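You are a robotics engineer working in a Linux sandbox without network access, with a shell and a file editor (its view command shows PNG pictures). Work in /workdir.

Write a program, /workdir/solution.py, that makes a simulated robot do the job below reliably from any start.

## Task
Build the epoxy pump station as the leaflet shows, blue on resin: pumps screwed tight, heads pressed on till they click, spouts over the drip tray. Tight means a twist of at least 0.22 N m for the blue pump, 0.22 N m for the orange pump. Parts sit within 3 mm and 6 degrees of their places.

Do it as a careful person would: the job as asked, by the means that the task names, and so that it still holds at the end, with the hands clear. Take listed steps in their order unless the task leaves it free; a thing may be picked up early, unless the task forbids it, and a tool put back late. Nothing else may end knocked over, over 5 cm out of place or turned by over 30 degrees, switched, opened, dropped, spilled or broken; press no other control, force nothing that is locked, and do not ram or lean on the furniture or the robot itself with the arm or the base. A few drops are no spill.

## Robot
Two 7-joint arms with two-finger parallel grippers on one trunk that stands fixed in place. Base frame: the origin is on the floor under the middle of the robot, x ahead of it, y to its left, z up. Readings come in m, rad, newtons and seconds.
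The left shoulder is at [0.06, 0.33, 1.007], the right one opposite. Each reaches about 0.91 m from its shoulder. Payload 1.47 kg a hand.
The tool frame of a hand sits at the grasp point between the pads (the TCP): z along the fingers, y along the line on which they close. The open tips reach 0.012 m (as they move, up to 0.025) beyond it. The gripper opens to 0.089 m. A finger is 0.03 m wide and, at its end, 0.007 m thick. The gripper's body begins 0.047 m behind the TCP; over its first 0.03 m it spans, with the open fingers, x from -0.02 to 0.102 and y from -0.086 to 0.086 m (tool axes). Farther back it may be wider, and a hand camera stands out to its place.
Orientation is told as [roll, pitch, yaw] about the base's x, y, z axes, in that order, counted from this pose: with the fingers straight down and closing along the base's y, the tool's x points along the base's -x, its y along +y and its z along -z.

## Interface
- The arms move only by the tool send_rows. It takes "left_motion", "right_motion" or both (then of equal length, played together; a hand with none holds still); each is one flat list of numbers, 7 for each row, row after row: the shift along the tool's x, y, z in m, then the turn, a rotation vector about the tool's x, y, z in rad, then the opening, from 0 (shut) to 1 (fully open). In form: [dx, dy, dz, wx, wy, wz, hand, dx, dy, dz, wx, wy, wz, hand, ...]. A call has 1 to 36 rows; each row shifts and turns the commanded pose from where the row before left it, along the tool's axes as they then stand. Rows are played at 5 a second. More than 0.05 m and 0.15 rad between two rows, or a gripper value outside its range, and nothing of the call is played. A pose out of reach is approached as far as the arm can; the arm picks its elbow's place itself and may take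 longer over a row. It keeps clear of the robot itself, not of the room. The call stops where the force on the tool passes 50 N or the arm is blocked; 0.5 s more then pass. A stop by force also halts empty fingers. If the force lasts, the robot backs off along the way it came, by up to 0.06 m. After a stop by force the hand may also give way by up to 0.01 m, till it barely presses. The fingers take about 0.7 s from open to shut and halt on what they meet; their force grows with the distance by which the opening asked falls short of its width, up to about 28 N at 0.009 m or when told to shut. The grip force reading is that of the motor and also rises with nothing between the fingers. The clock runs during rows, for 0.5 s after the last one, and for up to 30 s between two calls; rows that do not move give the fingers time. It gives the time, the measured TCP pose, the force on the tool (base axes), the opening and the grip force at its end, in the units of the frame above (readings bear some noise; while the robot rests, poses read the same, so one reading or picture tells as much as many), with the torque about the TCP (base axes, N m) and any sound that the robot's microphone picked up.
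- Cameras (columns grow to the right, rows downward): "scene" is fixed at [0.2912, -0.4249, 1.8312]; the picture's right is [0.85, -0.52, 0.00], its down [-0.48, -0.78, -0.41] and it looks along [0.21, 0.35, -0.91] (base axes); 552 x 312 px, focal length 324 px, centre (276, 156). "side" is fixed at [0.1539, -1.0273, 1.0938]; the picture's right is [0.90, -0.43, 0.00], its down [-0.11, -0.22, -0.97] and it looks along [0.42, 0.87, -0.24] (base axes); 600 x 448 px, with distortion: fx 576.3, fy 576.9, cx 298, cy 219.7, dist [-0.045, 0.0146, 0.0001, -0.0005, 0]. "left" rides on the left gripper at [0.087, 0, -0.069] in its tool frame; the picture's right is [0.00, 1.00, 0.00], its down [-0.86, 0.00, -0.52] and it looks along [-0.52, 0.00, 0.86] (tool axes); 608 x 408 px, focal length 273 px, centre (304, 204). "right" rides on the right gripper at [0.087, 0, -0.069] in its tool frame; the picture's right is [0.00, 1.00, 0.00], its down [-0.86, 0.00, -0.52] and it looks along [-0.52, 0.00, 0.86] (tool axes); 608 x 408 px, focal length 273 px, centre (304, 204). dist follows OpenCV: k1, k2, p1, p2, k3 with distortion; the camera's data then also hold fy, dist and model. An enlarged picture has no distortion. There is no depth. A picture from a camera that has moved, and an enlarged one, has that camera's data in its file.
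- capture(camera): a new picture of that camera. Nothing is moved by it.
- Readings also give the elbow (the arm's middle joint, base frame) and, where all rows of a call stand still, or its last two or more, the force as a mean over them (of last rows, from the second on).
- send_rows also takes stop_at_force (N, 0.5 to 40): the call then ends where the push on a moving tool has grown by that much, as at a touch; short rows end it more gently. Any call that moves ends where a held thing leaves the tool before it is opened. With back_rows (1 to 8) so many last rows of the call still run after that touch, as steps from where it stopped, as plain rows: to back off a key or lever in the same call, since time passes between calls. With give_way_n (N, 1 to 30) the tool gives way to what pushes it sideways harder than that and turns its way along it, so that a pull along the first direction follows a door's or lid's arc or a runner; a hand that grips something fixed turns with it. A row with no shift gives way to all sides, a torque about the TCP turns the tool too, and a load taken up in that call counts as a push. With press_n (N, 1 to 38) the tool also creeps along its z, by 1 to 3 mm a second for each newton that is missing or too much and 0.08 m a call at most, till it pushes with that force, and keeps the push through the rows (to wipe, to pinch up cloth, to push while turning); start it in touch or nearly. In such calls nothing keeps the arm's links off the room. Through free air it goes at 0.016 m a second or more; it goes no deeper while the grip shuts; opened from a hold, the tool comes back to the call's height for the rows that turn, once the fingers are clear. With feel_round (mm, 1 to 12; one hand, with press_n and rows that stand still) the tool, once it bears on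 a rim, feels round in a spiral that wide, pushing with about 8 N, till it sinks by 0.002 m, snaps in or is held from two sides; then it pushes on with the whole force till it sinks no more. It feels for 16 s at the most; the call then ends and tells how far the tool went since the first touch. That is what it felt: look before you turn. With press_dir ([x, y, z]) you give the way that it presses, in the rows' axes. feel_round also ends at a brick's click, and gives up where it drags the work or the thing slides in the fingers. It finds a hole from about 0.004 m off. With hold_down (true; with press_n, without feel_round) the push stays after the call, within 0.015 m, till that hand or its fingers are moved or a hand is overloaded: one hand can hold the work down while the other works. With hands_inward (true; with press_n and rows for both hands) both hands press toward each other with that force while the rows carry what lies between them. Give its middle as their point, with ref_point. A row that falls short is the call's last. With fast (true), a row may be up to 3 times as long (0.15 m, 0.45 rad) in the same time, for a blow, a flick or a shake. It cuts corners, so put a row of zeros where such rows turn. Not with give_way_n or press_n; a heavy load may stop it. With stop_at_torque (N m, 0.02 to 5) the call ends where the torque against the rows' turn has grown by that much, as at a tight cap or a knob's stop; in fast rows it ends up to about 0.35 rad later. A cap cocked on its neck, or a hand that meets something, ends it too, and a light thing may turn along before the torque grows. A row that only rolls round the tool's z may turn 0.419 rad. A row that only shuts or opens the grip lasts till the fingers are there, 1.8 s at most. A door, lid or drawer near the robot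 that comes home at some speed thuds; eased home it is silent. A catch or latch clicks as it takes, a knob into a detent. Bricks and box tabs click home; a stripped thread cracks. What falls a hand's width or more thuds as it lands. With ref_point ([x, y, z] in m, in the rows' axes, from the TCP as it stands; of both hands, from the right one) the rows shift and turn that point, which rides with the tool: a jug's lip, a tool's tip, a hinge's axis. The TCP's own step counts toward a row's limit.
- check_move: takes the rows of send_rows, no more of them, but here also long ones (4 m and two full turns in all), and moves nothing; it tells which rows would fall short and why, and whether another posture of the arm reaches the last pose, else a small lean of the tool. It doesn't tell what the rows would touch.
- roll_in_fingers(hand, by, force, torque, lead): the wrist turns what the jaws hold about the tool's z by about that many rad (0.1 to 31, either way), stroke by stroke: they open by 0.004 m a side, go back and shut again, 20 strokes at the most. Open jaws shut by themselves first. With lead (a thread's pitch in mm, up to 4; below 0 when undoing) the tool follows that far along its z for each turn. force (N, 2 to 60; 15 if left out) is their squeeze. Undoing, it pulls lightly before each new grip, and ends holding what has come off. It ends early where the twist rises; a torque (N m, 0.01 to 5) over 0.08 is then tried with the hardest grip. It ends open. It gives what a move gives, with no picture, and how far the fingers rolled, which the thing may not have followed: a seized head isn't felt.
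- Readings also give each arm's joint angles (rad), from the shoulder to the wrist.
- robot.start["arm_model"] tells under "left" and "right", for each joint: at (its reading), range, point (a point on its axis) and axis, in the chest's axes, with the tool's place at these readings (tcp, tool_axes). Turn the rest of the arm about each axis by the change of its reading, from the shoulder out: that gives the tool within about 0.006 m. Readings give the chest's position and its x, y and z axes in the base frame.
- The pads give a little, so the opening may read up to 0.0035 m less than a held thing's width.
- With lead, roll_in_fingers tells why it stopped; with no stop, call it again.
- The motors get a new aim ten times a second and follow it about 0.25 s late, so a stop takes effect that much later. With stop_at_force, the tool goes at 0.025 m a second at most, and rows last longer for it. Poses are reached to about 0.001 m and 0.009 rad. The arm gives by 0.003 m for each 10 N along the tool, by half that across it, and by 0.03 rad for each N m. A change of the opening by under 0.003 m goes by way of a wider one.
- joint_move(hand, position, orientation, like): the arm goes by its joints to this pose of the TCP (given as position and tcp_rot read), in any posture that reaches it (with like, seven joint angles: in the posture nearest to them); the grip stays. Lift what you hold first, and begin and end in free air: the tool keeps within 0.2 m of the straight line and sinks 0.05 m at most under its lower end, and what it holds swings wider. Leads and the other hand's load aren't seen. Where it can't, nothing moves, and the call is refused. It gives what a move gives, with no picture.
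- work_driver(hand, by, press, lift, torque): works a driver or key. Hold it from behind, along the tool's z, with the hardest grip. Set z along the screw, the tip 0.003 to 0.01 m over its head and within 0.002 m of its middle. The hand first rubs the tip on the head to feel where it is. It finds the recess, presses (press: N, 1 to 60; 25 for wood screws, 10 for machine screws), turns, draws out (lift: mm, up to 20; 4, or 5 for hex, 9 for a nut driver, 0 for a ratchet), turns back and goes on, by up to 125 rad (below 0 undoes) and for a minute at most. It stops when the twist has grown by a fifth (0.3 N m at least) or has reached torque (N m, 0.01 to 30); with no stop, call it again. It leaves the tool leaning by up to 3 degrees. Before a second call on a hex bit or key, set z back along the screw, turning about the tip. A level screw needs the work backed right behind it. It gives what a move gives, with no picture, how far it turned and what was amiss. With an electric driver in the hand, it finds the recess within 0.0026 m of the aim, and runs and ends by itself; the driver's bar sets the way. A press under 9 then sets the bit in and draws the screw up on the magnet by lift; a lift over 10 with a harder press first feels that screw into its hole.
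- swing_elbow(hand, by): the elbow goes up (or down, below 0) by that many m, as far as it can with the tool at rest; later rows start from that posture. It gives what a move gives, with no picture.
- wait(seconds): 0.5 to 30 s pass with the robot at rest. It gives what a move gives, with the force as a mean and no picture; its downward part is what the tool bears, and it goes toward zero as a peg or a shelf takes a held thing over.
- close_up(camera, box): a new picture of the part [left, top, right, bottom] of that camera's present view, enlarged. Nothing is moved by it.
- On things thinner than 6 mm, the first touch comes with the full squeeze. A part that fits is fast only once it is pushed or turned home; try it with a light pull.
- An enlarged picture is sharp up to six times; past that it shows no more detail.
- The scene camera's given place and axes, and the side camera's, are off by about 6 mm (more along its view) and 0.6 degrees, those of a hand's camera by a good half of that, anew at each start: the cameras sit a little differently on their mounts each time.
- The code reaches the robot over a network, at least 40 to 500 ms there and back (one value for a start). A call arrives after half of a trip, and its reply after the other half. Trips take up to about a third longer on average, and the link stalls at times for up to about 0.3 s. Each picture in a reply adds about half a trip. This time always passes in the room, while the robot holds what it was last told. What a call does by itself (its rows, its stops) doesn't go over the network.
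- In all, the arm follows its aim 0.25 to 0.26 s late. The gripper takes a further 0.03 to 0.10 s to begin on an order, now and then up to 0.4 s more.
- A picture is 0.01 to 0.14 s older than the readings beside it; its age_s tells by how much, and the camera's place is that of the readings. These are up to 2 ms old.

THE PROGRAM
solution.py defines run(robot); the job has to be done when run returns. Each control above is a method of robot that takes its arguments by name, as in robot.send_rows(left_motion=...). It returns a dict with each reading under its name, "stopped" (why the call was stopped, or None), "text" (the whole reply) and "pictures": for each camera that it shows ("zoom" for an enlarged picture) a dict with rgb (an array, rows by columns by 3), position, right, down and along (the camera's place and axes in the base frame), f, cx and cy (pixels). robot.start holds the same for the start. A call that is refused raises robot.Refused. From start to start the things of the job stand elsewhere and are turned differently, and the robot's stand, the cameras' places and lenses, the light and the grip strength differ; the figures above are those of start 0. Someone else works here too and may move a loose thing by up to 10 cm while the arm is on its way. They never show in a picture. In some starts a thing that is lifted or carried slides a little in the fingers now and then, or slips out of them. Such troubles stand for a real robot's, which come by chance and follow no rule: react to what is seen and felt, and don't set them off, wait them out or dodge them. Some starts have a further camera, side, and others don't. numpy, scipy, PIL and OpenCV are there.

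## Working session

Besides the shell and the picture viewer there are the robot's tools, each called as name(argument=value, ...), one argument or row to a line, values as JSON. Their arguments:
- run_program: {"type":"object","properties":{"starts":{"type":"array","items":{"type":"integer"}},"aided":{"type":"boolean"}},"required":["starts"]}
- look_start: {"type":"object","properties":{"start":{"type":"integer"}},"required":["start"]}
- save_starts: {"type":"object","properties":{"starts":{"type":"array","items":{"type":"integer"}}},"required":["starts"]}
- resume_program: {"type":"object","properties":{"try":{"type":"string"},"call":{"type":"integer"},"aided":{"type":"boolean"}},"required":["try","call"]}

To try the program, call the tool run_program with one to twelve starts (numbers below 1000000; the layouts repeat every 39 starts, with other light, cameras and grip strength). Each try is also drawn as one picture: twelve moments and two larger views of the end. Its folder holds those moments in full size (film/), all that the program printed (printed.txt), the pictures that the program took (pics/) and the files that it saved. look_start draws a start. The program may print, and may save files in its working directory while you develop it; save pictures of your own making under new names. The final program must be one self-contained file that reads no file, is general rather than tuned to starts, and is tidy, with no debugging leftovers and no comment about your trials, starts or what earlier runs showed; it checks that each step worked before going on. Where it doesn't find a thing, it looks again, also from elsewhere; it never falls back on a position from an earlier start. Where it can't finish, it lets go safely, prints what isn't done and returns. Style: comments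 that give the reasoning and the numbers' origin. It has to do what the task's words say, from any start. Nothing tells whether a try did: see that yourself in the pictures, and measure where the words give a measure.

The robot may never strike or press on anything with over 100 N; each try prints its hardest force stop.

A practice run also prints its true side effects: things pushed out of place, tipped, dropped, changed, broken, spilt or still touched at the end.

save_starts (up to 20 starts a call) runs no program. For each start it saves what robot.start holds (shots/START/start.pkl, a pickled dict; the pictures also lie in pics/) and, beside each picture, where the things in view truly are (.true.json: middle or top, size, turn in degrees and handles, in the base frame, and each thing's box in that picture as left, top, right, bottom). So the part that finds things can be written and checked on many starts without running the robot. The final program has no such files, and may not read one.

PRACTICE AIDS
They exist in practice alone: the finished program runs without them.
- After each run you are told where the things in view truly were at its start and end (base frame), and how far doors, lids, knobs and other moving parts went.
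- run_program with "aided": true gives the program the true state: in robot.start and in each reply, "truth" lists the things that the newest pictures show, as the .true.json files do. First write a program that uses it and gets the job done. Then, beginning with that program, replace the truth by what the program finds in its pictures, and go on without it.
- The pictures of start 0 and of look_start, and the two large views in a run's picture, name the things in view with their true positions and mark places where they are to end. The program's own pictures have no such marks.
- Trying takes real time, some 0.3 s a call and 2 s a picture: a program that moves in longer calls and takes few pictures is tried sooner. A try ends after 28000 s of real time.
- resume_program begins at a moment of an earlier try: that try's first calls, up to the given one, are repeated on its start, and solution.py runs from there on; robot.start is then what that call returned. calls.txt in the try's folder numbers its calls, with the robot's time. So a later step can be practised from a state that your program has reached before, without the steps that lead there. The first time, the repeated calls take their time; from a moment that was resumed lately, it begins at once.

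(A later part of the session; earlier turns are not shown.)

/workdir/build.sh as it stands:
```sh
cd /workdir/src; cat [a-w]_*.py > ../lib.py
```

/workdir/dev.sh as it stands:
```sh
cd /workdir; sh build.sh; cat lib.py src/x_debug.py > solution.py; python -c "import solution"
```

```bash
cd /workdir && cat src/f_plan.py src/x_debug.py src/y_fast.py
```

```text
# ---------------------------------------------------------------------------
# Planning: all things stand on the bench and the hand comes from above, so a map of heights
# tells whether a pose is clear, and every pose straight above a clear one is clear too.
# ---------------------------------------------------------------------------

MAP_CORNER, MAP_SHAPE = np.array([0.0, -0.9]), (580, 900)


def skin(pieces, spacing):
    """Points spread over the surface of the pieces."""
    points = []
    for piece in pieces:
        for triangle in piece.corners[ConvexHull(piece.corners).simplices]:
            n = int(np.linalg.norm(triangle - np.roll(triangle, 1, 0), axis=1).max() / spacing) + 1
            points.append(np.array([(i, j, n - i - j) for i in range(n + 1) for j in range(n + 1 - i)]) @ triangle / n)
    points = np.vstack([piece.corners for piece in pieces] + points)
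    return points[np.unique((points / spacing).round(), axis=0, return_index=True)[1]]


@functools.lru_cache
def hand_skin(gap):
    pieces = hand_shape(gap)
    return np.vstack([skin(pieces[:2], 0.004), skin(pieces[2:], 0.012)])


def map_cells(points):
    cells = np.clip(((points[..., :2] - MAP_CORNER) / CELL).round().astype(int), 0, np.array(MAP_SHAPE) - 1)
    return cells[..., 0], cells[..., 1]


def disc(radius):
    offsets = CELL * np.arange(-round(radius / CELL), round(radius / CELL) + 1)
    return (np.hypot(offsets, offsets[:, None]) <= radius + 0.0009).astype(np.uint8)


class Terrain:
    def __init__(self, base=None, parts=()):
        self.heights = np.full(MAP_SHAPE, BENCH, np.float32) if base is None else base.heights.copy()
        self.grown = {}
        for part in parts:
            rows, columns = map_cells(part.placed)
            patch = self.heights[rows.min():rows.max() + 1, columns.min():columns.max() + 1]
            lower = MAP_CORNER + CELL * np.array([rows.min(), columns.min()])
            patch[:] = np.maximum(patch, from_above(part.pose, part.pieces, lower, patch.shape, CELL)[0])

    def around(self, margin):
        """The greatest height within the margin of each cell."""
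        if margin not in self.grown:
            self.grown[margin] = cv2.dilate(self.heights, disc(margin))
        return self.grown[margin]

    def headroom(self, poses, points, margins):
        """For each margin to the sides, how far the points could sink from each pose."""
        placed = apply(poses.astype(np.float32), points.astype(np.float32))
        cells = map_cells(placed)
        return [(placed[..., 2] - self.around(margin)[cells]).min(-1) for margin in margins]


def both_ways(*angles):
    return (*angles, *(-angle for angle in angles))


@dataclass(eq=False)
class Grip:
    """A way to take a part: some axis of it lies between the pads, and the hand may lean about the closing line."""
    width: float  # between the pads
    opening: float  # on the way to it
    release: float  # on the way from it
    tips: tuple  # heights along the axis for the lowest corner of the fingers, the best first
    inset: float  # how far up the pads the axis should cross their middle
    leans: tuple = (0, 0.15, 0.3, 0.45, 0.6, 0.8, -0.2, -0.4, -0.6, -0.8)
    headings: tuple = (0,)
    offsets: tuple = (0,)  # from the axis, along the heading
    by_spout: bool = False  # the axis is the spout's, not the part's own
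    drop: float = 0.0  # the fingers are in the way this far above the seat

    @property
    def axis(self):
        return SPOUT if self.by_spout else np.eye(4)


@dataclass
class Handling:
    symmetry: int  # turns about its axis that leave it the same
    entry: float  # how far above its seat it begins to engage
    grips: list  # for the standing part, then for the fallen one
    rests: list  # ways to lie after a fall: a tilt about y, after a spin about its axis
    tilts: tuple = ()  # from which it drops upright by itself; they let the hand lean further
    lift: float = 0.02


SIDEWAYS = np.pi / 2
SPOUT_DIP = 0.165  # a head on its side rolls until the spout's end, 0.062 m out, has sunk by 0.01 m
# The grips on standing parts are deep, so that a part that slides a little in them is not lost.
HANDLING = {
    "tray": Handling(2, 0.004, [Grip(0.050, 0.064, 0.057, (0.005, 0.009), 0, offsets=(0, -0.025, 0.025))],
                     [], [(tilt, 0, 0) for tilt in both_ways(0.1, 0.2)]),
    "bottle": Handling(4, 0.034, [Grip(0.052, 0.072, 0.062, (0.062, 0.072, 0.085), 0.018),
                                  Grip(0.052, 0.072, 0.066, (0.055, 0.07), 0.014, both_ways(0.6, 0.8, 1.0, SIDEWAYS))],
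                       [(SIDEWAYS, 0)]),
    # A tube stands in a socket, or lies on its flange and its tip.  From there it goes straight into the bottle.
    "tube": Handling(24, 0.110, [Grip(0.012, 0.030, 0.022, (0.1145,), 0.008),
                                 Grip(0.012, 0.030, 0.030, (0.116,), 0.008, both_ways(1.49)),
                                 Grip(0.026, 0.042, 0.042, (0.091,), -0.001, both_ways(0.7, 0.85), drop=0.018)],
                     [(1.489, 0)], lift=0.05),
    # A pump lies on its collar, or on that and the edge of its neck.
    "pump": Handling(24, 0.021, [Grip(0.037, 0.052, 0.047, (0.004, 0.009, 0.013), 0.006),
                                 Grip(0.037, 0.052, 0.052, (0.003,), 0.006, both_ways(0.6, 0.8, 1.0, 1.2, SIDEWAYS, 1.8))],
                     [(SIDEWAYS, 0), (1.83, 0)], [(0, tilt, 0) for tilt in both_ways(0.25)]),
    # Upside down, a head is laid on its side by the body; from there it is stood up by the spout.
    "head": Handling(1, 0.011, [Grip(0.027, 0.042, 0.037, (0.003, 0.009, 0.014), 0.006,
                                     headings=both_ways(*(SIDEWAYS + 0.35 * np.arange(-2, 3)))),
                                Grip(0.027, 0.042, 0.042, (0, -0.003), 0, both_ways(2.2, 2.4),
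                                     both_ways(SPOUT_DIP, np.pi - SPOUT_DIP)),
                                Grip(0.0062, 0.018, 0.016, (0.018,), 0.004, both_ways(SIDEWAYS, SIDEWAYS + SPOUT_DIP),
                                     tuple(np.arange(24) * np.pi / 12), by_spout=True)],
                     [(SIDEWAYS, SPOUT_DIP), (-SIDEWAYS, -SPOUT_DIP), (np.pi, 0)],
                     [(0, tilt, 0) for tilt in both_ways(0.35, 0.5)]),
}


def rests(part, fallen):
    """The part on the bench, so many quarter turns off upright, in each way that it can stay like that."""
    ways = HANDLING[part.kind].rests if fallen else [(0, 0)]
    poses = [frame(turn=(0, tilt, 0)) @ frame(turn=UP * spin) for tilt, spin in ways if round(abs(tilt) / SIDEWAYS) == fallen]
    return [shifted(pose, UP * (BENCH - apply(pose, part.corners)[:, 2].min())) for pose in poses]


def likenesses(part, pose):
    """The poses in which the part is in the same place."""
    count = HANDLING[part.kind].symmetry
    return np.array([pose @ frame(turn=UP * 2 * np.pi * k / count) for k in range(count)])


def arrivals(part, goal):
    """The poses in which the part may be let go on the goal, and their costs."""
    poses = likenesses(part, goal)
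    if tilt_of(goal) > 0.1 or goal[2, 3] > BENCH + 0.015:
        return poses, np.zeros(len(poses))
    tilts = [(0, 0, 0), *HANDLING[part.kind].tilts]
    costs = np.repeat(8 * np.linalg.norm(tilts, axis=1), len(poses))
    poses = np.array([pose @ frame(turn=tilt) for tilt in tilts for pose in poses])
    poses[:, 2, 3] += goal[2, 3] - apply(poses, part.corners)[..., 2].min(1)
    return poses, costs


@functools.lru_cache
def grasps(grip, pieces):
    """The tool poses, in the part's frame, at which only the pads touch it, and their costs."""
    poses, costs = [], []
    for heading, offset, lean, tip in itertools.product(grip.headings, grip.offsets, grip.leans, grip.tips):
        ahead = offset + grip.inset * np.sin(lean)
        tips = [ahead * np.cos(heading), ahead * np.sin(heading), tip + 0.015 * abs(np.sin(lean))]
        pose = grip.axis @ tool_pose(tips, heading, lean) @ frame(-UP * tip_reach(grip.width))
        points = apply(pose, hand_skin(grip.width + 0.006))
        if not any(((points @ piece.planes[:, :3].T + piece.planes[:, 3]).max(1) < 0.0008).any() for piece in pieces):
            poses.append(pose)
            costs.append(40 * abs(offset) + 150 * abs(tip - grip.tips[0]) + abs(np.sin(2 * heading)) / 2)
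    return np.array(poses), np.array(costs)


def rate(arm, poses, gaps, terrain, rise):
    """What it costs to work at these tool poses, coming from that far above; infinite where it can't be done.

    The fingers move between the two gaps there.
    """
    flat = poses.reshape(-1, 4, 4)
    points = np.vstack([hand_skin(max(gaps)), *(finger.corners for finger in hand_shape(min(gaps))[:2])])
    slack = np.minimum(arm.slack(flat), arm.slack(shifted(flat, UP * rise)))
    facing = np.sum(flat[:, :3, 0] * unit((flat[:, :3, 3] - arm.shoulder) * [1, 1, 0]), -1)
    cost = np.where(slack > 0, ramp(slack, 0.04, 0) + 0.15 * (1 - facing) + 6 * (1 + flat[:, 2, 2]), np.inf)
    cost[flat[:, 2, 2] > -0.4] = np.inf  # the map of heights knows nothing of the forearm
    usable = np.flatnonzero(np.isfinite(cost))
    for some in np.array_split(usable, len(usable) // 200 + 1):
        headrooms = terrain.headroom(flat[some], points, (0, 0.002, 0.006, 0.012, 0.024))
        for headroom, penalty in zip(headrooms, (np.inf, 2.0, 1.5, 0.8, 0.3)):
            cost[some] += np.where(headroom < 0.001, penalty, 0)
    return cost.reshape(poses.shape[:-2])


def route(arm, goal, points, terrain, margin, step):
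    """Poses that take these points of the tool to the goal over what is in the way, and no higher."""
    start = arm.pose
    straight = np.array([start] + arm.line(start, goal, 0.01, 0.05))
    share = np.linspace(0, 1, len(straight))
    inward = unit((arm.shoulder - straight[len(straight) // 2, :3, 3]) * [1, 1, 0])
    choices = []
    for bow in (0, 0.04, 0.08, 0.14, -0.05, -0.1):  # at the edge of the reach, only a bowed way may be open
        poses = shifted(straight, bow * np.sin(np.pi * share)[:, None] * inward)
        gone = np.r_[0, np.cumsum(np.linalg.norm(np.diff(poses[:, :2, 3], axis=0), axis=1) + 0.003)]
        close, wide = poses[:, 2, 3] - terrain.headroom(poses, points, (0.004, margin))
        needed = np.where(np.minimum(gone, gone[-1] - gone) < margin, close + 0.008, wide + margin)
        needed = np.maximum(needed, min(start[2, 3], goal[2, 3]) if arm.held else poses[:, 2, 3])
        needed[[0, -1]] = start[2, 3], goal[2, 3]
        poses[:, 2, 3] = np.max(needed - np.maximum(np.abs(gone - gone[:, None]) - margin / 2, 0), axis=1)
        poses = np.array([start, *poses, goal])
        length = np.linalg.norm(np.diff(poses[:, :3, 3], axis=0), axis=1).sum()
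        choices.append((length + 30 * np.maximum(-arm.slack(poses[2:]), 0).max(), poses))
    poses = min(choices, key=lambda choice: choice[0])[1]
    fine = [pose for one, other in zip(poses, poses[1:]) for pose in arm.line(one, other, step / 5, 0.025)]
    rows = [start]
    for pose, following in zip(fine, fine[1:]):
        change = np.linalg.inv(rows[-1]) @ following
        if np.linalg.norm(change[:3, 3]) > step or np.linalg.norm(turn_of(change)) > 0.13:
            rows.append(pose)
    return rows[1:] + [goal]


# ======================= development only =======================
import pickle, time, traceback, os
np.set_printoptions(precision=1, suppress=True, linewidth=200)
_real_run = run
_S = dict(truth={}, n=0, t=0.0, calls=0, job=None)
def _log(*a):
    print(f"[{_S['t']:6.1f} c{_S['calls']}]", *a)
class _Spy:
    def __init__(s, robot):
        s._r = robot; s.start = robot.start; s.Refused = robot.Refused; s._keep(robot.start)
    def _keep(s, r):
        if r.get('truth'):
            _S['last'] = r['truth']
            for t in r['truth']:
                if 'centre' in t and t['name'] != 'dip tube':
                    old = _S['truth'].get(t['name']); job = _S['job']
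                    if old and job and np.linalg.norm(np.array(old['centre']) - t['centre']) > 0.004 and not t['name'].endswith(('plug', 'nut', 'lead')) and not (job.carry and _name(job.carry.part) == t['name'] and _S.get('grasped') is job.carry):
                        _log('!!! MOVED', t['name'], old['centre'], '->', t['centre'], 'tilt', t.get('tilt'), 'last seen at', old['t'])
                    t['t'] = _S['t']; _S['truth'][t['name']] = t
        if 'time' in r: _S['t'] = r['time']
    def __getattr__(s, name):
        f = getattr(s._r, name)
        def g(**k):
            try: r = f(**k)
            except s.Refused as e:
                _log('REFUSED', name, e); raise
            _S['calls'] += 1; s._keep(r)
            heard = [l for l in r.get('text', '').splitlines() if 'heard' in l]
            if r.get('stopped') or heard: _log('   ', name, {a: b for a, b in k.items() if 'motion' not in a and a != 'press_dir'}, 'stopped:', str(r.get('stopped'))[:90], heard)
            return r
        return g
def _name(part):
    return {'stand': 'pump stand', 'tray': 'steel drip tray', 'tube': 'dip tube', 'pump': f'{part.colour} pump', 'head': f'{part.colour} pump head',
            'bottle': ('resin' if part.colour == 'blue' else 'hardener') + ' dispenser bottle'}.get(part.kind)
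def _true(part):
    name = _name(part)
    if part.pose is None: return None
    if part.kind == 'tube':
        c = [t for t in _S.get('last', []) if t['name'] == name]
        return min(c, key=lambda t: np.linalg.norm(t['centre'] - part.middle)) if c else None
    return _S['truth'].get(name)
def _err(part):
    t = _true(part)
    if t is None: return f'at {part.pose[:3, 3] * 1000} tilt {np.degrees(tilt_of(part.pose)):.1f}' if part.pose is not None else 'NONE'
    c = part.corners; mid = apply(part.pose, [(c.min(0) + c.max(0)) / 2])[0]
    sym = {'tray': 180, 'bottle': 90, 'head': 360, 'stand': 360}.get(part.kind)
    dy = (np.degrees(yaw_of(part.pose)) - t['yaw'] + sym / 2) % sym - sym / 2 if sym else 0
    return f"err {(mid - t['centre']) * 1000} yaw {dy:.1f} tilt {np.degrees(tilt_of(part.pose)):.1f}/{t.get('tilt')}"
def _draw(view, part, pose, others, tag):
    im = np.ascontiguousarray(view.rgb).copy()
    pts = view.outline(part, pose, others)[0]
    for u in view.project(apply(pose, pts)) if len(pts) else ():
        cv2.circle(im, tuple(np.round(u * 16).astype(int)), 10, (0, 255, 0), -1, cv2.LINE_AA, 4)
    _S['n'] += 1
    cv2.imwrite(f"f{_S['n']:03d}_{tag}_{part.colour}{part.kind}.jpg", im[..., ::-1])
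    return _S['n']
_fit = fit
def fit(part, views, others, freedom, reach=0.004, guess=None, arm=None):
    pose, shown = _fit(part, views, others, freedom, reach, guess, arm)
    _S['fit'] = views, pose, shown
    return pose, shown
def _wrap(cls, name, before=None, after=None):
    f = getattr(cls, name)
    def g(self, *a, **k):
        state = before(self, *a, **k) if before else None
        try: r = f(self, *a, **k)
        except Exception as e:
            if after: after(self, e, state, *a, **k)
            raise
        if after: after(self, r, state, *a, **k)
        return r
    setattr(cls, name, g)
def _confirmed(self, r, state, part, views, *a, **k):
    v, pose, shown = _S['fit']
    n = _draw(views[-1], part, pose, self.others(part), 'confirm')
    _log(f'  confirm {part} f{n} shown {shown:.2f} moved {(pose[:3, 3] - state[:3, 3]) * 1000}', _err(part), r if isinstance(r, Exception) else '')
_wrap(Bench, 'confirm', lambda s, part, *a, **k: part.pose, _confirmed)
def _held(self, r, state, arm, *a, **k):
    if isinstance(r, Exception) or not arm.held: return _log('  hold', r)
    v, pose, shown = _S['fit']; part = arm.held
    n = _draw(v[-1], part, part.pose, self.others(part), 'hold')
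    _log(f'  hold {part} f{n} shown {shown:.2f} moved {(part.pose[:3, 3] - state[:3, 3]) * 1000} gap {arm.gap:.4f}', _err(part))
_wrap(Hands, 'check_hold', lambda s, arm, *a, **k: arm.held.pose, _held)
def _planned(self, r, t0, part, goals):
    if isinstance(r, Exception): return _log('PLAN', part, r)
    tool = r.start @ r.grasp
    _log('PLAN', r.part, 'fallen', r.part.fallen, 'cost %.1f' % r.cost, r.arm.side, 'w', r.grip.width, 'tool', tool[:3, 3] * 1000, 'angles', np.degrees(wrap(tool_angles(tool))), 'slack %.3f' % r.arm.slack(tool), 'goal', r.goal[:3, 3] * 1000, '%.0f' % np.degrees(tilt_of(r.goal)), 'cpu %.1f' % (time.process_time() - t0))
_wrap(Hands, 'plan', lambda *a: time.process_time(), _planned)
def _dump(self, name):
    pickle.dump(dict(poses=[p.pose for p in self.parts], fixed=self.fixed.heights.astype(np.float32), floor=self.floor, mounts=[a.mount for a in self.arms], whites=[a.white for a in self.arms],
                     mounted=[self.parts.index(p) for p in self.mounted]), open(name, 'wb'))
def _stock(self, r, state):
    _log('STOCK', r, [a.mount * 1000 for a in self.arms])
    for p in self.parts: _log('   ', p, _err(p))
    _dump(self, 'stock.pkl')
_wrap(Bench, 'take_stock', None, _stock)
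_wrap(Bench, 'search', lambda s, part, *a, **k: _log('SEARCH', part), lambda s, r, st, part, *a, **k: _log('  found', part, r, _err(part)))
def _travelled(self, r, state, arm, goal, *a, **k):
    e = np.linalg.inv(goal) @ arm.pose
    if isinstance(r, Exception) or np.linalg.norm(e[:3, 3]) > 0.006 or arm.reading('elbow')[2] < 1.05:
        _log('  travel', arm.side, r, 'err', e[:3, 3] * 1000, turn_of(e) * 1000, 'elbow', arm.reading('elbow') * 1000, 'q', arm.reading('joint angles'), 'slack %.3f' % arm.slack(goal))
_wrap(Bench, 'travel', None, _travelled)
def _settled(self, r, state, goal, *a, **k):
    e = np.linalg.inv(goal) @ self.pose
    if np.linalg.norm(e[:3, 3]) > 0.0015 or np.linalg.norm(turn_of(e)) > 0.015:
        _log('  settle', _S['calls'] - state, 'err', e[:3, 3] * 1000, turn_of(e) * 1000)
_wrap(Arm, 'settle', lambda *a, **k: _S['calls'], _settled)
_wrap(Job, 'insert', None, lambda s, r, st, arm, *a, **k: _log('  insert', r, 'force', arm.reading('wrist_force')))

_wrap(Job, 'stroke_plan', None, lambda s, r, st, *a: _log('  stroke', r if isinstance(r, Exception) else (r[0].arm.side, round(r[0].cost, 1), np.degrees(tool_angles(r[0].start @ r[0].grasp)), r[1])))
_wrap(Job, 'tighten', lambda *a: _S['calls'], lambda s, r, st, arm, axis, room: _log('  tighten', r, 'steps', _S['calls'] - st, 'room %.2f' % room, arm.reading('wrist_torque') * 100, arm.reading('wrist_force')))
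_wrap(Job, 'seated', None, lambda s, r, st, part, *a: s.off_seat(part)[0] < 0.02 and _log('  seated', part, r, np.array(s.off_seat(part)) * 1000))
_wrap(Bench, 'examine', None, lambda s, r, st, part, sought, others, poses: _log('  examine', part, r, len(poses), [(p[:3, 3] * 1000, round(np.degrees(tilt_of(p)))) for p in poses[:4]], 'shown %.2f' % _S['fit'][2], _err(part)))
_wrap(Job, 'mount', lambda s, part: _log('MOUNT', part), lambda s, r, st, part: (_log('  mounted', part, r, _err(part)), _dump(s, f'state{len(s.mounted)}.pkl')))
_wrap(Hands, 'shut', lambda s, *a: _S.update(grasped=s.carry))
_wrap(Job, 'build', lambda s: _S.update(job=s))
def run(robot):
    t0 = time.time()
    try: _real_run(_Spy(robot))
    except Exception: _log('CRASH', traceback.format_exc())
    _log('END real %.0f cpu %.0f' % (time.time() - t0, time.process_time()))
    print(' ' * 2600)


_full_stock = Bench.take_stock
def _fast_stock(self):
    import glob
    if self.calibrated: return _full_stock(self)
    for arm in self.arms: self.park(arm)
    T = [t for t in self.robot.start['truth'] if t['name'] == 'pump stand'][0]
    c = min((pickle.load(open(f, 'rb')) for f in glob.glob('/workdir/data/c*.pkl')), key=lambda c: np.linalg.norm(c['poses'][0][:2, 3] - T['centre'][:2]))
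    for p, q in zip(self.parts, c['poses']): p.pose = q
    self.fixed.heights = c['fixed']
    m = Terrain(parts=self.parts).around(0.014) > BENCH
    self.fixed.heights[m & (self.fixed.heights > BENCH + 0.0135) & (np.abs(self.fixed.heights - BENCH - 0.042) > 1e-4)] = BENCH
    fp = np.vstack([np.c_[map_cells(apply(p.pose, p.corners))] for p in self.parts] + [np.argwhere(np.abs(self.fixed.heights - BENCH - 0.004) < 1e-4)])
    cv2.fillConvexPoly(self.floor, cv2.convexHull(fp[:, ::-1].astype(np.int32)), 1)
    for arm in self.arms:
        self.use(arm); views = []
        for y in (0.1, -0.1):
            self.travel(arm, arm.camera_pose([0.5, self.stand.pose[1, 3] / 2 + y * arm.sign, SURVEY_HEIGHT], 0, 0.42)); views.append(arm.look())
        views += self.close_views(arm, self.stand.placed)
        for reach in (0.014, 0.006, 0.003): self.stand.pose, shown = fit(self.stand, views, [], FLAT, reach, arm=arm)
    self.calibrated = True
    _stock(self, None, None)
Bench.take_stock = _fast_stock
```

```bash
cd /workdir && cat src/g_cell.py; sh dev.sh; wc -l solution.py
```

```text
# ---------------------------------------------------------------------------
# The bench: what is where
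# ---------------------------------------------------------------------------

# How far a part may be from where it was last seen, or from where it should be.
FLAT = loose(0.006, 0.006, 0, 0, 0, 0.08)
STANDING = loose(0.006, 0.006, 0.001, 0.004, 0.004, 0.08)
MOUNTED = loose(0.002, 0.002, 0.0005, 0.004, 0.004, 0.01)
JUST_PUT = loose(0.002, 0.002, 0.002, 0.01, 0.01, 0.03)
ANY_WAY = loose(0.006, 0.006, 0.004, 0.08, 0.08, 0.08)
# The share of its outline that has to show before a part is believed.
CONVINCING = {"stand": 0.45, "tray": 0.35, "bottle": 0.35, "tube": 0.35, "pump": 0.45, "head": 0.45, "big tray": 0.42}
# Degrees: the span of turns that look different from above, and the step by which they are tried.
YAW_STEPS = {"stand": (360, 6), "tray": (180, 2.5), "bottle": (90, 6), "tube": (1, 1), "pump": (1, 1),
             "head": (360, 5), "big tray": (180, 2)}
SURVEY_HEIGHT = 1.16  # of the camera; the fingers then pass over the leaflet's top, at 1.005
# Heights of each part's foot over the stand's plate, when home.
SEAT_HEIGHTS = {"tray": 0, "bottle": 0, "tube": 0.0123, "pump": 0.1095, "head": 0.1595}
THREAD = 0.0095  # a pump first bears this far above its seat: a good three turns of 3 mm


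class Bench:
    def __init__(self, robot):
        self.robot = robot
        self.arms = [Arm(robot, "left"), Arm(robot, "right")]
        self.busy = None  # the arm that is out over the bench
        self.stand = Part("stand", "", stand_shape())
        self.tray = Part("tray", "", tray_shape())
        self.bottles = {colour: Part("bottle", colour, bottle_shape(colour)) for colour in POCKETS}
        self.tubes = {colour: Part("tube", colour, tube_shape()) for colour in POCKETS}  # alike but for their bottle
        self.pumps = {colour: Part("pump", colour, pump_shape(colour)) for colour in POCKETS}
        self.heads = {colour: Part("head", colour, head_shape(colour)) for colour in POCKETS}
        # The plainest to see come first, so that the others aren't sought in their places.
        self.parts = [self.stand, self.tray, *self.bottles.values(), *self.tubes.values(),
                      *self.heads.values(), *self.pumps.values()]
        self.mounted = []  # the parts that are done, and ride on the stand
        self.lost = []  # the parts that are not where they were last seen
        self.sockets = []  # in which the tubes were found standing
        self.fixed = Terrain()  # all that is no part of the job
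        self.floor = np.zeros(MAP_SHAPE, np.uint8)  # where a part may be set down
        self.shifts = itertools.cycle((0, 0.06, -0.06))
        self.calibrated = False

    def others(self, *without):
        return [part for part in self.parts if part.pose is not None and part not in (*without, *self.lost)]

    def terrain(self, *without):
        return Terrain(self.fixed, self.others(*without))

    def beneath(self, part):
        below = {"tube": self.bottles, "pump": self.tubes, "head": self.pumps}.get(part.kind)
        return below[part.colour] if below else self.stand

    def seat(self, part):
        """Where the part belongs: on the axis of what is beneath it, turned as the stand is."""
        pose = self.stand.pose @ frame((*POCKETS.get(part.colour, TRAY_SEAT), PLATE_TOP + SEAT_HEIGHTS[part.kind]))
        below = self.beneath(part)
        if below in self.mounted:
            pose[:2, 3] = apply(below.pose, [UP * below.corners[:, 2].max()])[0, :2]
        return pose

    def place(self, part, pose):
        for rider in self.mounted if part is self.stand else ():
            rider.pose = pose @ np.linalg.inv(part.pose) @ rider.pose
        part.pose = pose

    # ----- moving -----

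    def park(self, arm):
        """By the joints, which also undoes any odd posture."""
        pose = arm.rest_pose()
        if arm.pose[2, 3] < 1.06:
            self.travel(arm, pose)
        try:
            arm.reply = self.robot.joint_move(hand=arm.side, position=pose[:3, 3].tolist(),
                                              orientation=[0.0, 0.0, float(wrap(tool_angles(pose)[0] - np.pi))],
                                              like=[-0.7, -0.4, 0, 2.0, 0, 1.5, 0])
        except self.robot.Refused:
            self.travel(arm, pose)

    def use(self, arm):
        """Only one arm is over the bench at a time."""
        if self.busy not in (None, arm):
            self.park(self.busy)
        self.busy = arm

    def travel(self, arm, goal):
        """Parts are carried slowly and low, so that one that slips has not far to fall."""
        points = hand_skin(round(arm.gap, 3))
        if arm.held:
            points = np.vstack([points, apply(arm.hold, skin(arm.held.pieces, 0.006))])
        margin, step = (0.016, 0.02) if arm.held else (0.03, 0.04)
        # A lost part may be anywhere around its last place; the finished station is 0.2 m high.
        unknown = [Part("", "", [rod(0.22, 0, 0.2, None)], frame((*part.pose[:2, 3], BENCH))) for part in self.lost]
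        terrain = Terrain(self.terrain(arm.held), unknown)
        stopped = arm.play(route(arm, goal, points, terrain, margin, step), still=1)
        if stopped:
            raise Trouble(f"the {arm.side} arm was stopped on its way: {stopped}")
        if np.linalg.norm(arm.pose[:3, 3] - goal[:3, 3]) > 0.012:
            raise Trouble(f"the {arm.side} arm fell short")

    # ----- looking -----

    def use_for_looking(self, arm):
        self.use(arm)
        if arm.opening < FULL_GAP:
            arm.set_fingers(FULL_GAP)

    def arm_for(self, point):
        return self.busy if point[1] * self.busy.sign > -0.1 else self.arms[int(point[1] < 0)]

    def station(self, arm, x, y):
        """Three views, not in one line, so that edges of any direction tell their height."""
        self.use_for_looking(arm)
        views = []
        for dx, dy in ((-0.03, 0.06), (0.03, 0), (-0.03, -0.06)):
            self.travel(arm, arm.camera_pose([x + dx, y + dy * arm.sign, SURVEY_HEIGHT], 0, 0.42 if x < 0.55 else 0.6))
            views.append(arm.look())
        return views

    def survey(self):
        """Six stations that cover the bench, each time from a little elsewhere."""
        shift = next(self.shifts)
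        left, right = self.arms
        places = ((left, 0.46, 0.4), (left, 0.65, 0.36), (left, 0.46, 0),
                  (right, 0.46, -0.4), (right, 0.65, -0.36), (right, 0.63, 0))
        return [self.station(arm, x + shift / 3, y + shift) for arm, x, y in places]

    def viewpoint(self, arm, target, heading, pixel, height):
        """A pose, about at that heading from the arm's own bearing, that shows the target near that pixel."""
        ray = np.r_[(np.array(pixel) - (arm.lens["cx"], arm.lens["cy"])) / arm.lens["f"], 1]
        poses, costs = [], []
        for turn, lean, back in itertools.product((0, *both_ways(0.3, 0.6)), np.arange(0, 0.8, 0.15), (0, 0.05, 0.1, 0.16, 0.24)):
            pose = arm.camera_pose((0, 0, height), arm.bearing(target) + heading + turn, lean) @ CAMERA
            way = pose[:3, :3] @ ray
            pose[:2, 3] = target[:2] + way[:2] * (pose[2, 3] - target[2]) / min(way[2], -0.4)
            poses.append(shifted(pose, back * unit((arm.shoulder - target) * [1, 1, 0])) @ np.linalg.inv(CAMERA))
            costs.append(abs(turn) + abs(lean - 0.35) + 6 * back)
        poses = np.array(poses)
        u, v = arm.pixels(poses, target[None])[:, 0].T
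        usable = (arm.slack(poses) > 0.005) & (poses[:, 1, 3] * arm.sign > -0.3) & (abs(u - 304) < 250) & (abs(v - 140) < 100)
        usable[usable] = self.terrain().headroom(poses[usable], hand_skin(FULL_GAP), [0.03])[0] > 0.02
        return poses[np.argmin(np.where(usable, costs, np.inf))] if usable.any() else None

    def close_views(self, arm, points, height=1.1):
        """Enlarged pictures of the points, with the hand turned both ways and from both sides."""
        self.use_for_looking(arm)
        views = []
        for heading, pixel in ((-1.7, (304, 170)), (0, (130, 130)), (0, (480, 130)), (1.7, (304, 170))):
            pose = self.viewpoint(arm, (points.min(0) + points.max(0)) / 2, heading, pixel, height)
            if pose is not None:
                self.travel(arm, pose)
                views.append(arm.look(points))
        return views

    def calibrate(self, views):
        """Find how each camera sits on its mount: only the right seat makes all views of the stand agree."""
        (_, self.stand.pose), = Overhead(views).matches(self.stand, frame(UP * BENCH), np.radians(np.arange(0, 360, 6)), 1)
        for arm in self.arms[::-1]:
            own = [view for view in views if view.arm is arm] + self.close_views(arm, self.stand.placed)
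            for reach in (0.014, 0.006, 0.003):
                self.stand.pose, shown = fit(self.stand, own, [], FLAT, reach, arm=arm)
            if shown < CONVINCING["stand"]:
                self.stand.pose, arm.mount = None, np.zeros(6)
                raise Trouble("the stand does not show clearly")
        self.calibrated = True

    def confirm(self, part, views, freedom, reach=0.006):
        """Measure a part where it is expected."""
        pose, shown = fit(part, views, self.others(part), freedom, reach)
        if shown < CONVINCING[part.kind]:
            raise Missing(part, "is not where it was")
        self.place(part, pose)

    # ----- finding -----

    def candidates(self, part, others, overhead, rest, count=5):
        """Places where the part may be, resting like that, as (merit, pose)."""
        span, step = (360, 5) if tilt_of(rest) > 0.1 else YAW_STEPS[part.kind]
        taken = Terrain(parts=others).heights
        found = []
        for score, pose in overhead.matches(part, rest, np.radians(np.arange(0, span, step)), count):
            # Things may lie on the stand's plate or in the drip tray, but not inside each other.
            if score > (0.2 if part.kind == "stand" else 0.28) and taken[map_cells(pose[:3, 3])] < BENCH + 0.03:
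                pose, shown = self.test(part, others, overhead.views, pose)
                found += [(score + shown, pose)] * (shown > 0.8 * CONVINCING[part.kind])
        return found

    def test(self, part, others, views, guess):
        """Fit the part near a guess, in the six nearest views that hold the place."""
        nearest = sorted(views, key=lambda view: np.linalg.norm(view.given[:2, 3] - guess[:2, 3]))
        views = [view for view in nearest if view.inside(view.project(guess[None, :3, 3]))[0]][:6]
        upright = loose(0.004, 0.004, 0.002, 0.01, 0.01, 0.06) if tilt_of(guess) < 0.1 else ANY_WAY
        return fit(part, views, others, FLAT if part.kind in ("stand", "big tray") else upright, 0.005, guess)

    def label_colour(self, pose, views):
        """Which colour the bands show on a bottle in this pose."""
        bands = apply(pose, [side[:3, :3] @ (0.026, y, 0.084) for side in quarter_turns() for y in np.arange(-0.018, 0.02, 0.003)])
        warmth = 0
        for view in views:
            pixels = view.project(bands)
            facing = np.sum((bands - apply(pose, [UP * 0.084])) * unit(view.given[:3, 3] - bands), -1) > 0.012
            columns, rows = pixels[facing & view.inside(pixels)].round().astype(int).T
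            warmth += np.clip(view.warmth[rows, columns], -0.2, 0.2).sum()
        return "orange" if warmth > 0 else "blue"

    def with_riders(self):
        """The stand and all that is on it, as one thing."""
        back = np.linalg.inv(self.stand.pose)
        return replace(self.stand, pieces=[Piece(apply(back @ part.pose, piece.corners), piece.colour)
                                           for part in (self.stand, *self.mounted) for piece in part.pieces])

    def find(self, part, overhead):
        """Find the part in these views: where it was, standing elsewhere, or else fallen.  True if it is found."""
        sought, others = (self.with_riders(), self.others(part, *self.mounted)) if part is self.stand else (part, self.others(part))

        def ranked(found):
            return [pose for _, pose in sorted(found, key=lambda entry: -entry[0])
                    if part.kind != "bottle" or self.label_colour(pose, overhead.views) == part.colour]

        if part.pose is not None and part not in self.lost:
            pose, shown = self.test(sought, others, overhead.views, part.pose)
            if shown > CONVINCING[part.kind] + 0.1:
                self.place(part, pose)
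                return True
            self.lost.append(part)
        found = self.candidates(sought, others, overhead, shifted(rests(part, 0)[0], UP * 0.002 * (part is not self.stand)))
        if part not in self.lost and ranked(found):
            part.pose = ranked(found)[0]
            return True
        if part is not self.stand:
            for rest, rise in itertools.product(rests(part, 0) + rests(part, 1) + rests(part, 2), (0.002, 0.01)):
                found += self.candidates(part, others, overhead, shifted(rest, UP * rise), 3) if tilt_of(rest) + rise > 0.005 else []
            for height in (0, THREAD):  # it may have dropped onto its seat
                pose, shown = self.test(part, others, overhead.views, shifted(self.seat(part), UP * height))
                found += [(0.5 + shown, pose)] * (shown > CONVINCING[part.kind])
        return self.examine(part, sought, others, ranked(found))

    def examine(self, part, sought, others, poses):
        """From afar, the ways in which a part may lie look much alike; close views tell them apart."""
        for _ in range(3):
            if not poses:
                break
            middles = np.array([replace(sought, pose=pose).middle for pose in poses])
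            near = np.linalg.norm(middles - middles[0], axis=1) < 0.06
            rivals, poses = list(itertools.compress(poses, near)), list(itertools.compress(poses, ~near))
            points = np.vstack([apply(pose, sought.corners) for pose in rivals])
            views = self.close_views(self.arm_for(middles[0]), points, max(1.06, points[:, 2].max() + 0.2))
            freedom = FLAT if part is self.stand else ANY_WAY
            pose, shown = max((fit(sought, views, others, freedom, 0.006, pose) for pose in rivals), key=lambda entry: entry[1])
            if shown > CONVINCING[part.kind]:
                self.place(part, pose)
                self.lost = [other for other in self.lost if other is not part]
                return True
        return False

    def map_clutter(self, stations, overhead):
        """Everything that is not a part of the job goes into the fixed terrain."""
        known, big_tray = [], Part("big tray", "", big_tray_shape())
        for _, pose in sorted(self.candidates(big_tray, [], overhead, frame(UP * BENCH), 8), key=lambda entry: -entry[0]):
            if len(known) < 2 and all(np.linalg.norm(pose[:2, 3] - tray.pose[:2, 3]) > 0.18 for tray in known):
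                known.append(replace(big_tray, pose=pose))
        # Between things that stand on the bench there is surely bench.
        footprints = np.vstack([thing.placed for thing in known + self.others()])
        cv2.fillConvexPoly(self.floor, cv2.convexHull(np.c_[map_cells(footprints)[::-1]].astype(np.int32)), 1)
        self.sockets += [Part("socket", "", [rod(0.01, 0, 0.042, None)], frame((*tube.pose[:2, 3], BENCH)))
                         for tube in self.others() if tube.kind == "tube" and not tube.fallen and tube.pose[2, 3] < BENCH + 0.008]
        points = relief_points(stations)
        leaflet = leaflet_pose(points)
        if leaflet is not None:
            known.append(Part("leaflet", "", leaflet_shape(), leaflet))
        self.fixed = Terrain(parts=known + self.sockets)
        explained = Terrain(self.fixed, self.others()).around(0.014)[map_cells(points)] > BENCH
        # The few points above all clutter (0.12 m high) and off the leaflet are false matches.
        points = points[~explained & (points[:, 2] > BENCH + 0.012) & (points[:, 2] < BENCH + 0.15)]
        clutter = np.full(MAP_SHAPE, BENCH, np.float32)
        np.maximum.at(clutter, map_cells(points), points[:, 2] + 0.002)
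        # Only edges were measured; closing the gaps between them fills in plain tops.
        clutter = cv2.morphologyEx(cv2.dilate(clutter, disc(0.002)), cv2.MORPH_CLOSE, disc(0.012))
        self.fixed.heights = np.maximum(self.fixed.heights, clutter)

    def take_stock(self):
        """Look over the whole bench, and find every part that is not yet mounted."""
        for arm in self.arms:
            self.park(arm)
        stations = self.survey()
        views = list(itertools.chain(*stations))
        if not self.calibrated:
            self.calibrate(views)
        overhead = Overhead(views)
        for part in self.parts:
            if part not in self.mounted:
                self.find(part, overhead)
        self.map_clutter(stations, overhead)

    def search(self, part):
        """Look for a lost part around its last place."""
        last = part.pose[:2, 3]
        views = self.station(self.arm_for(last), *np.clip(last + (0.03, 0), (0.47, -0.5), (0.65, 0.5)))
        if not self.find(part, Overhead(views, np.clip([last - 0.25, last + 0.25], *WORK_AREA))):
            raise Trouble(f"the {part} was not found near its last place")
1777 solution.py
```

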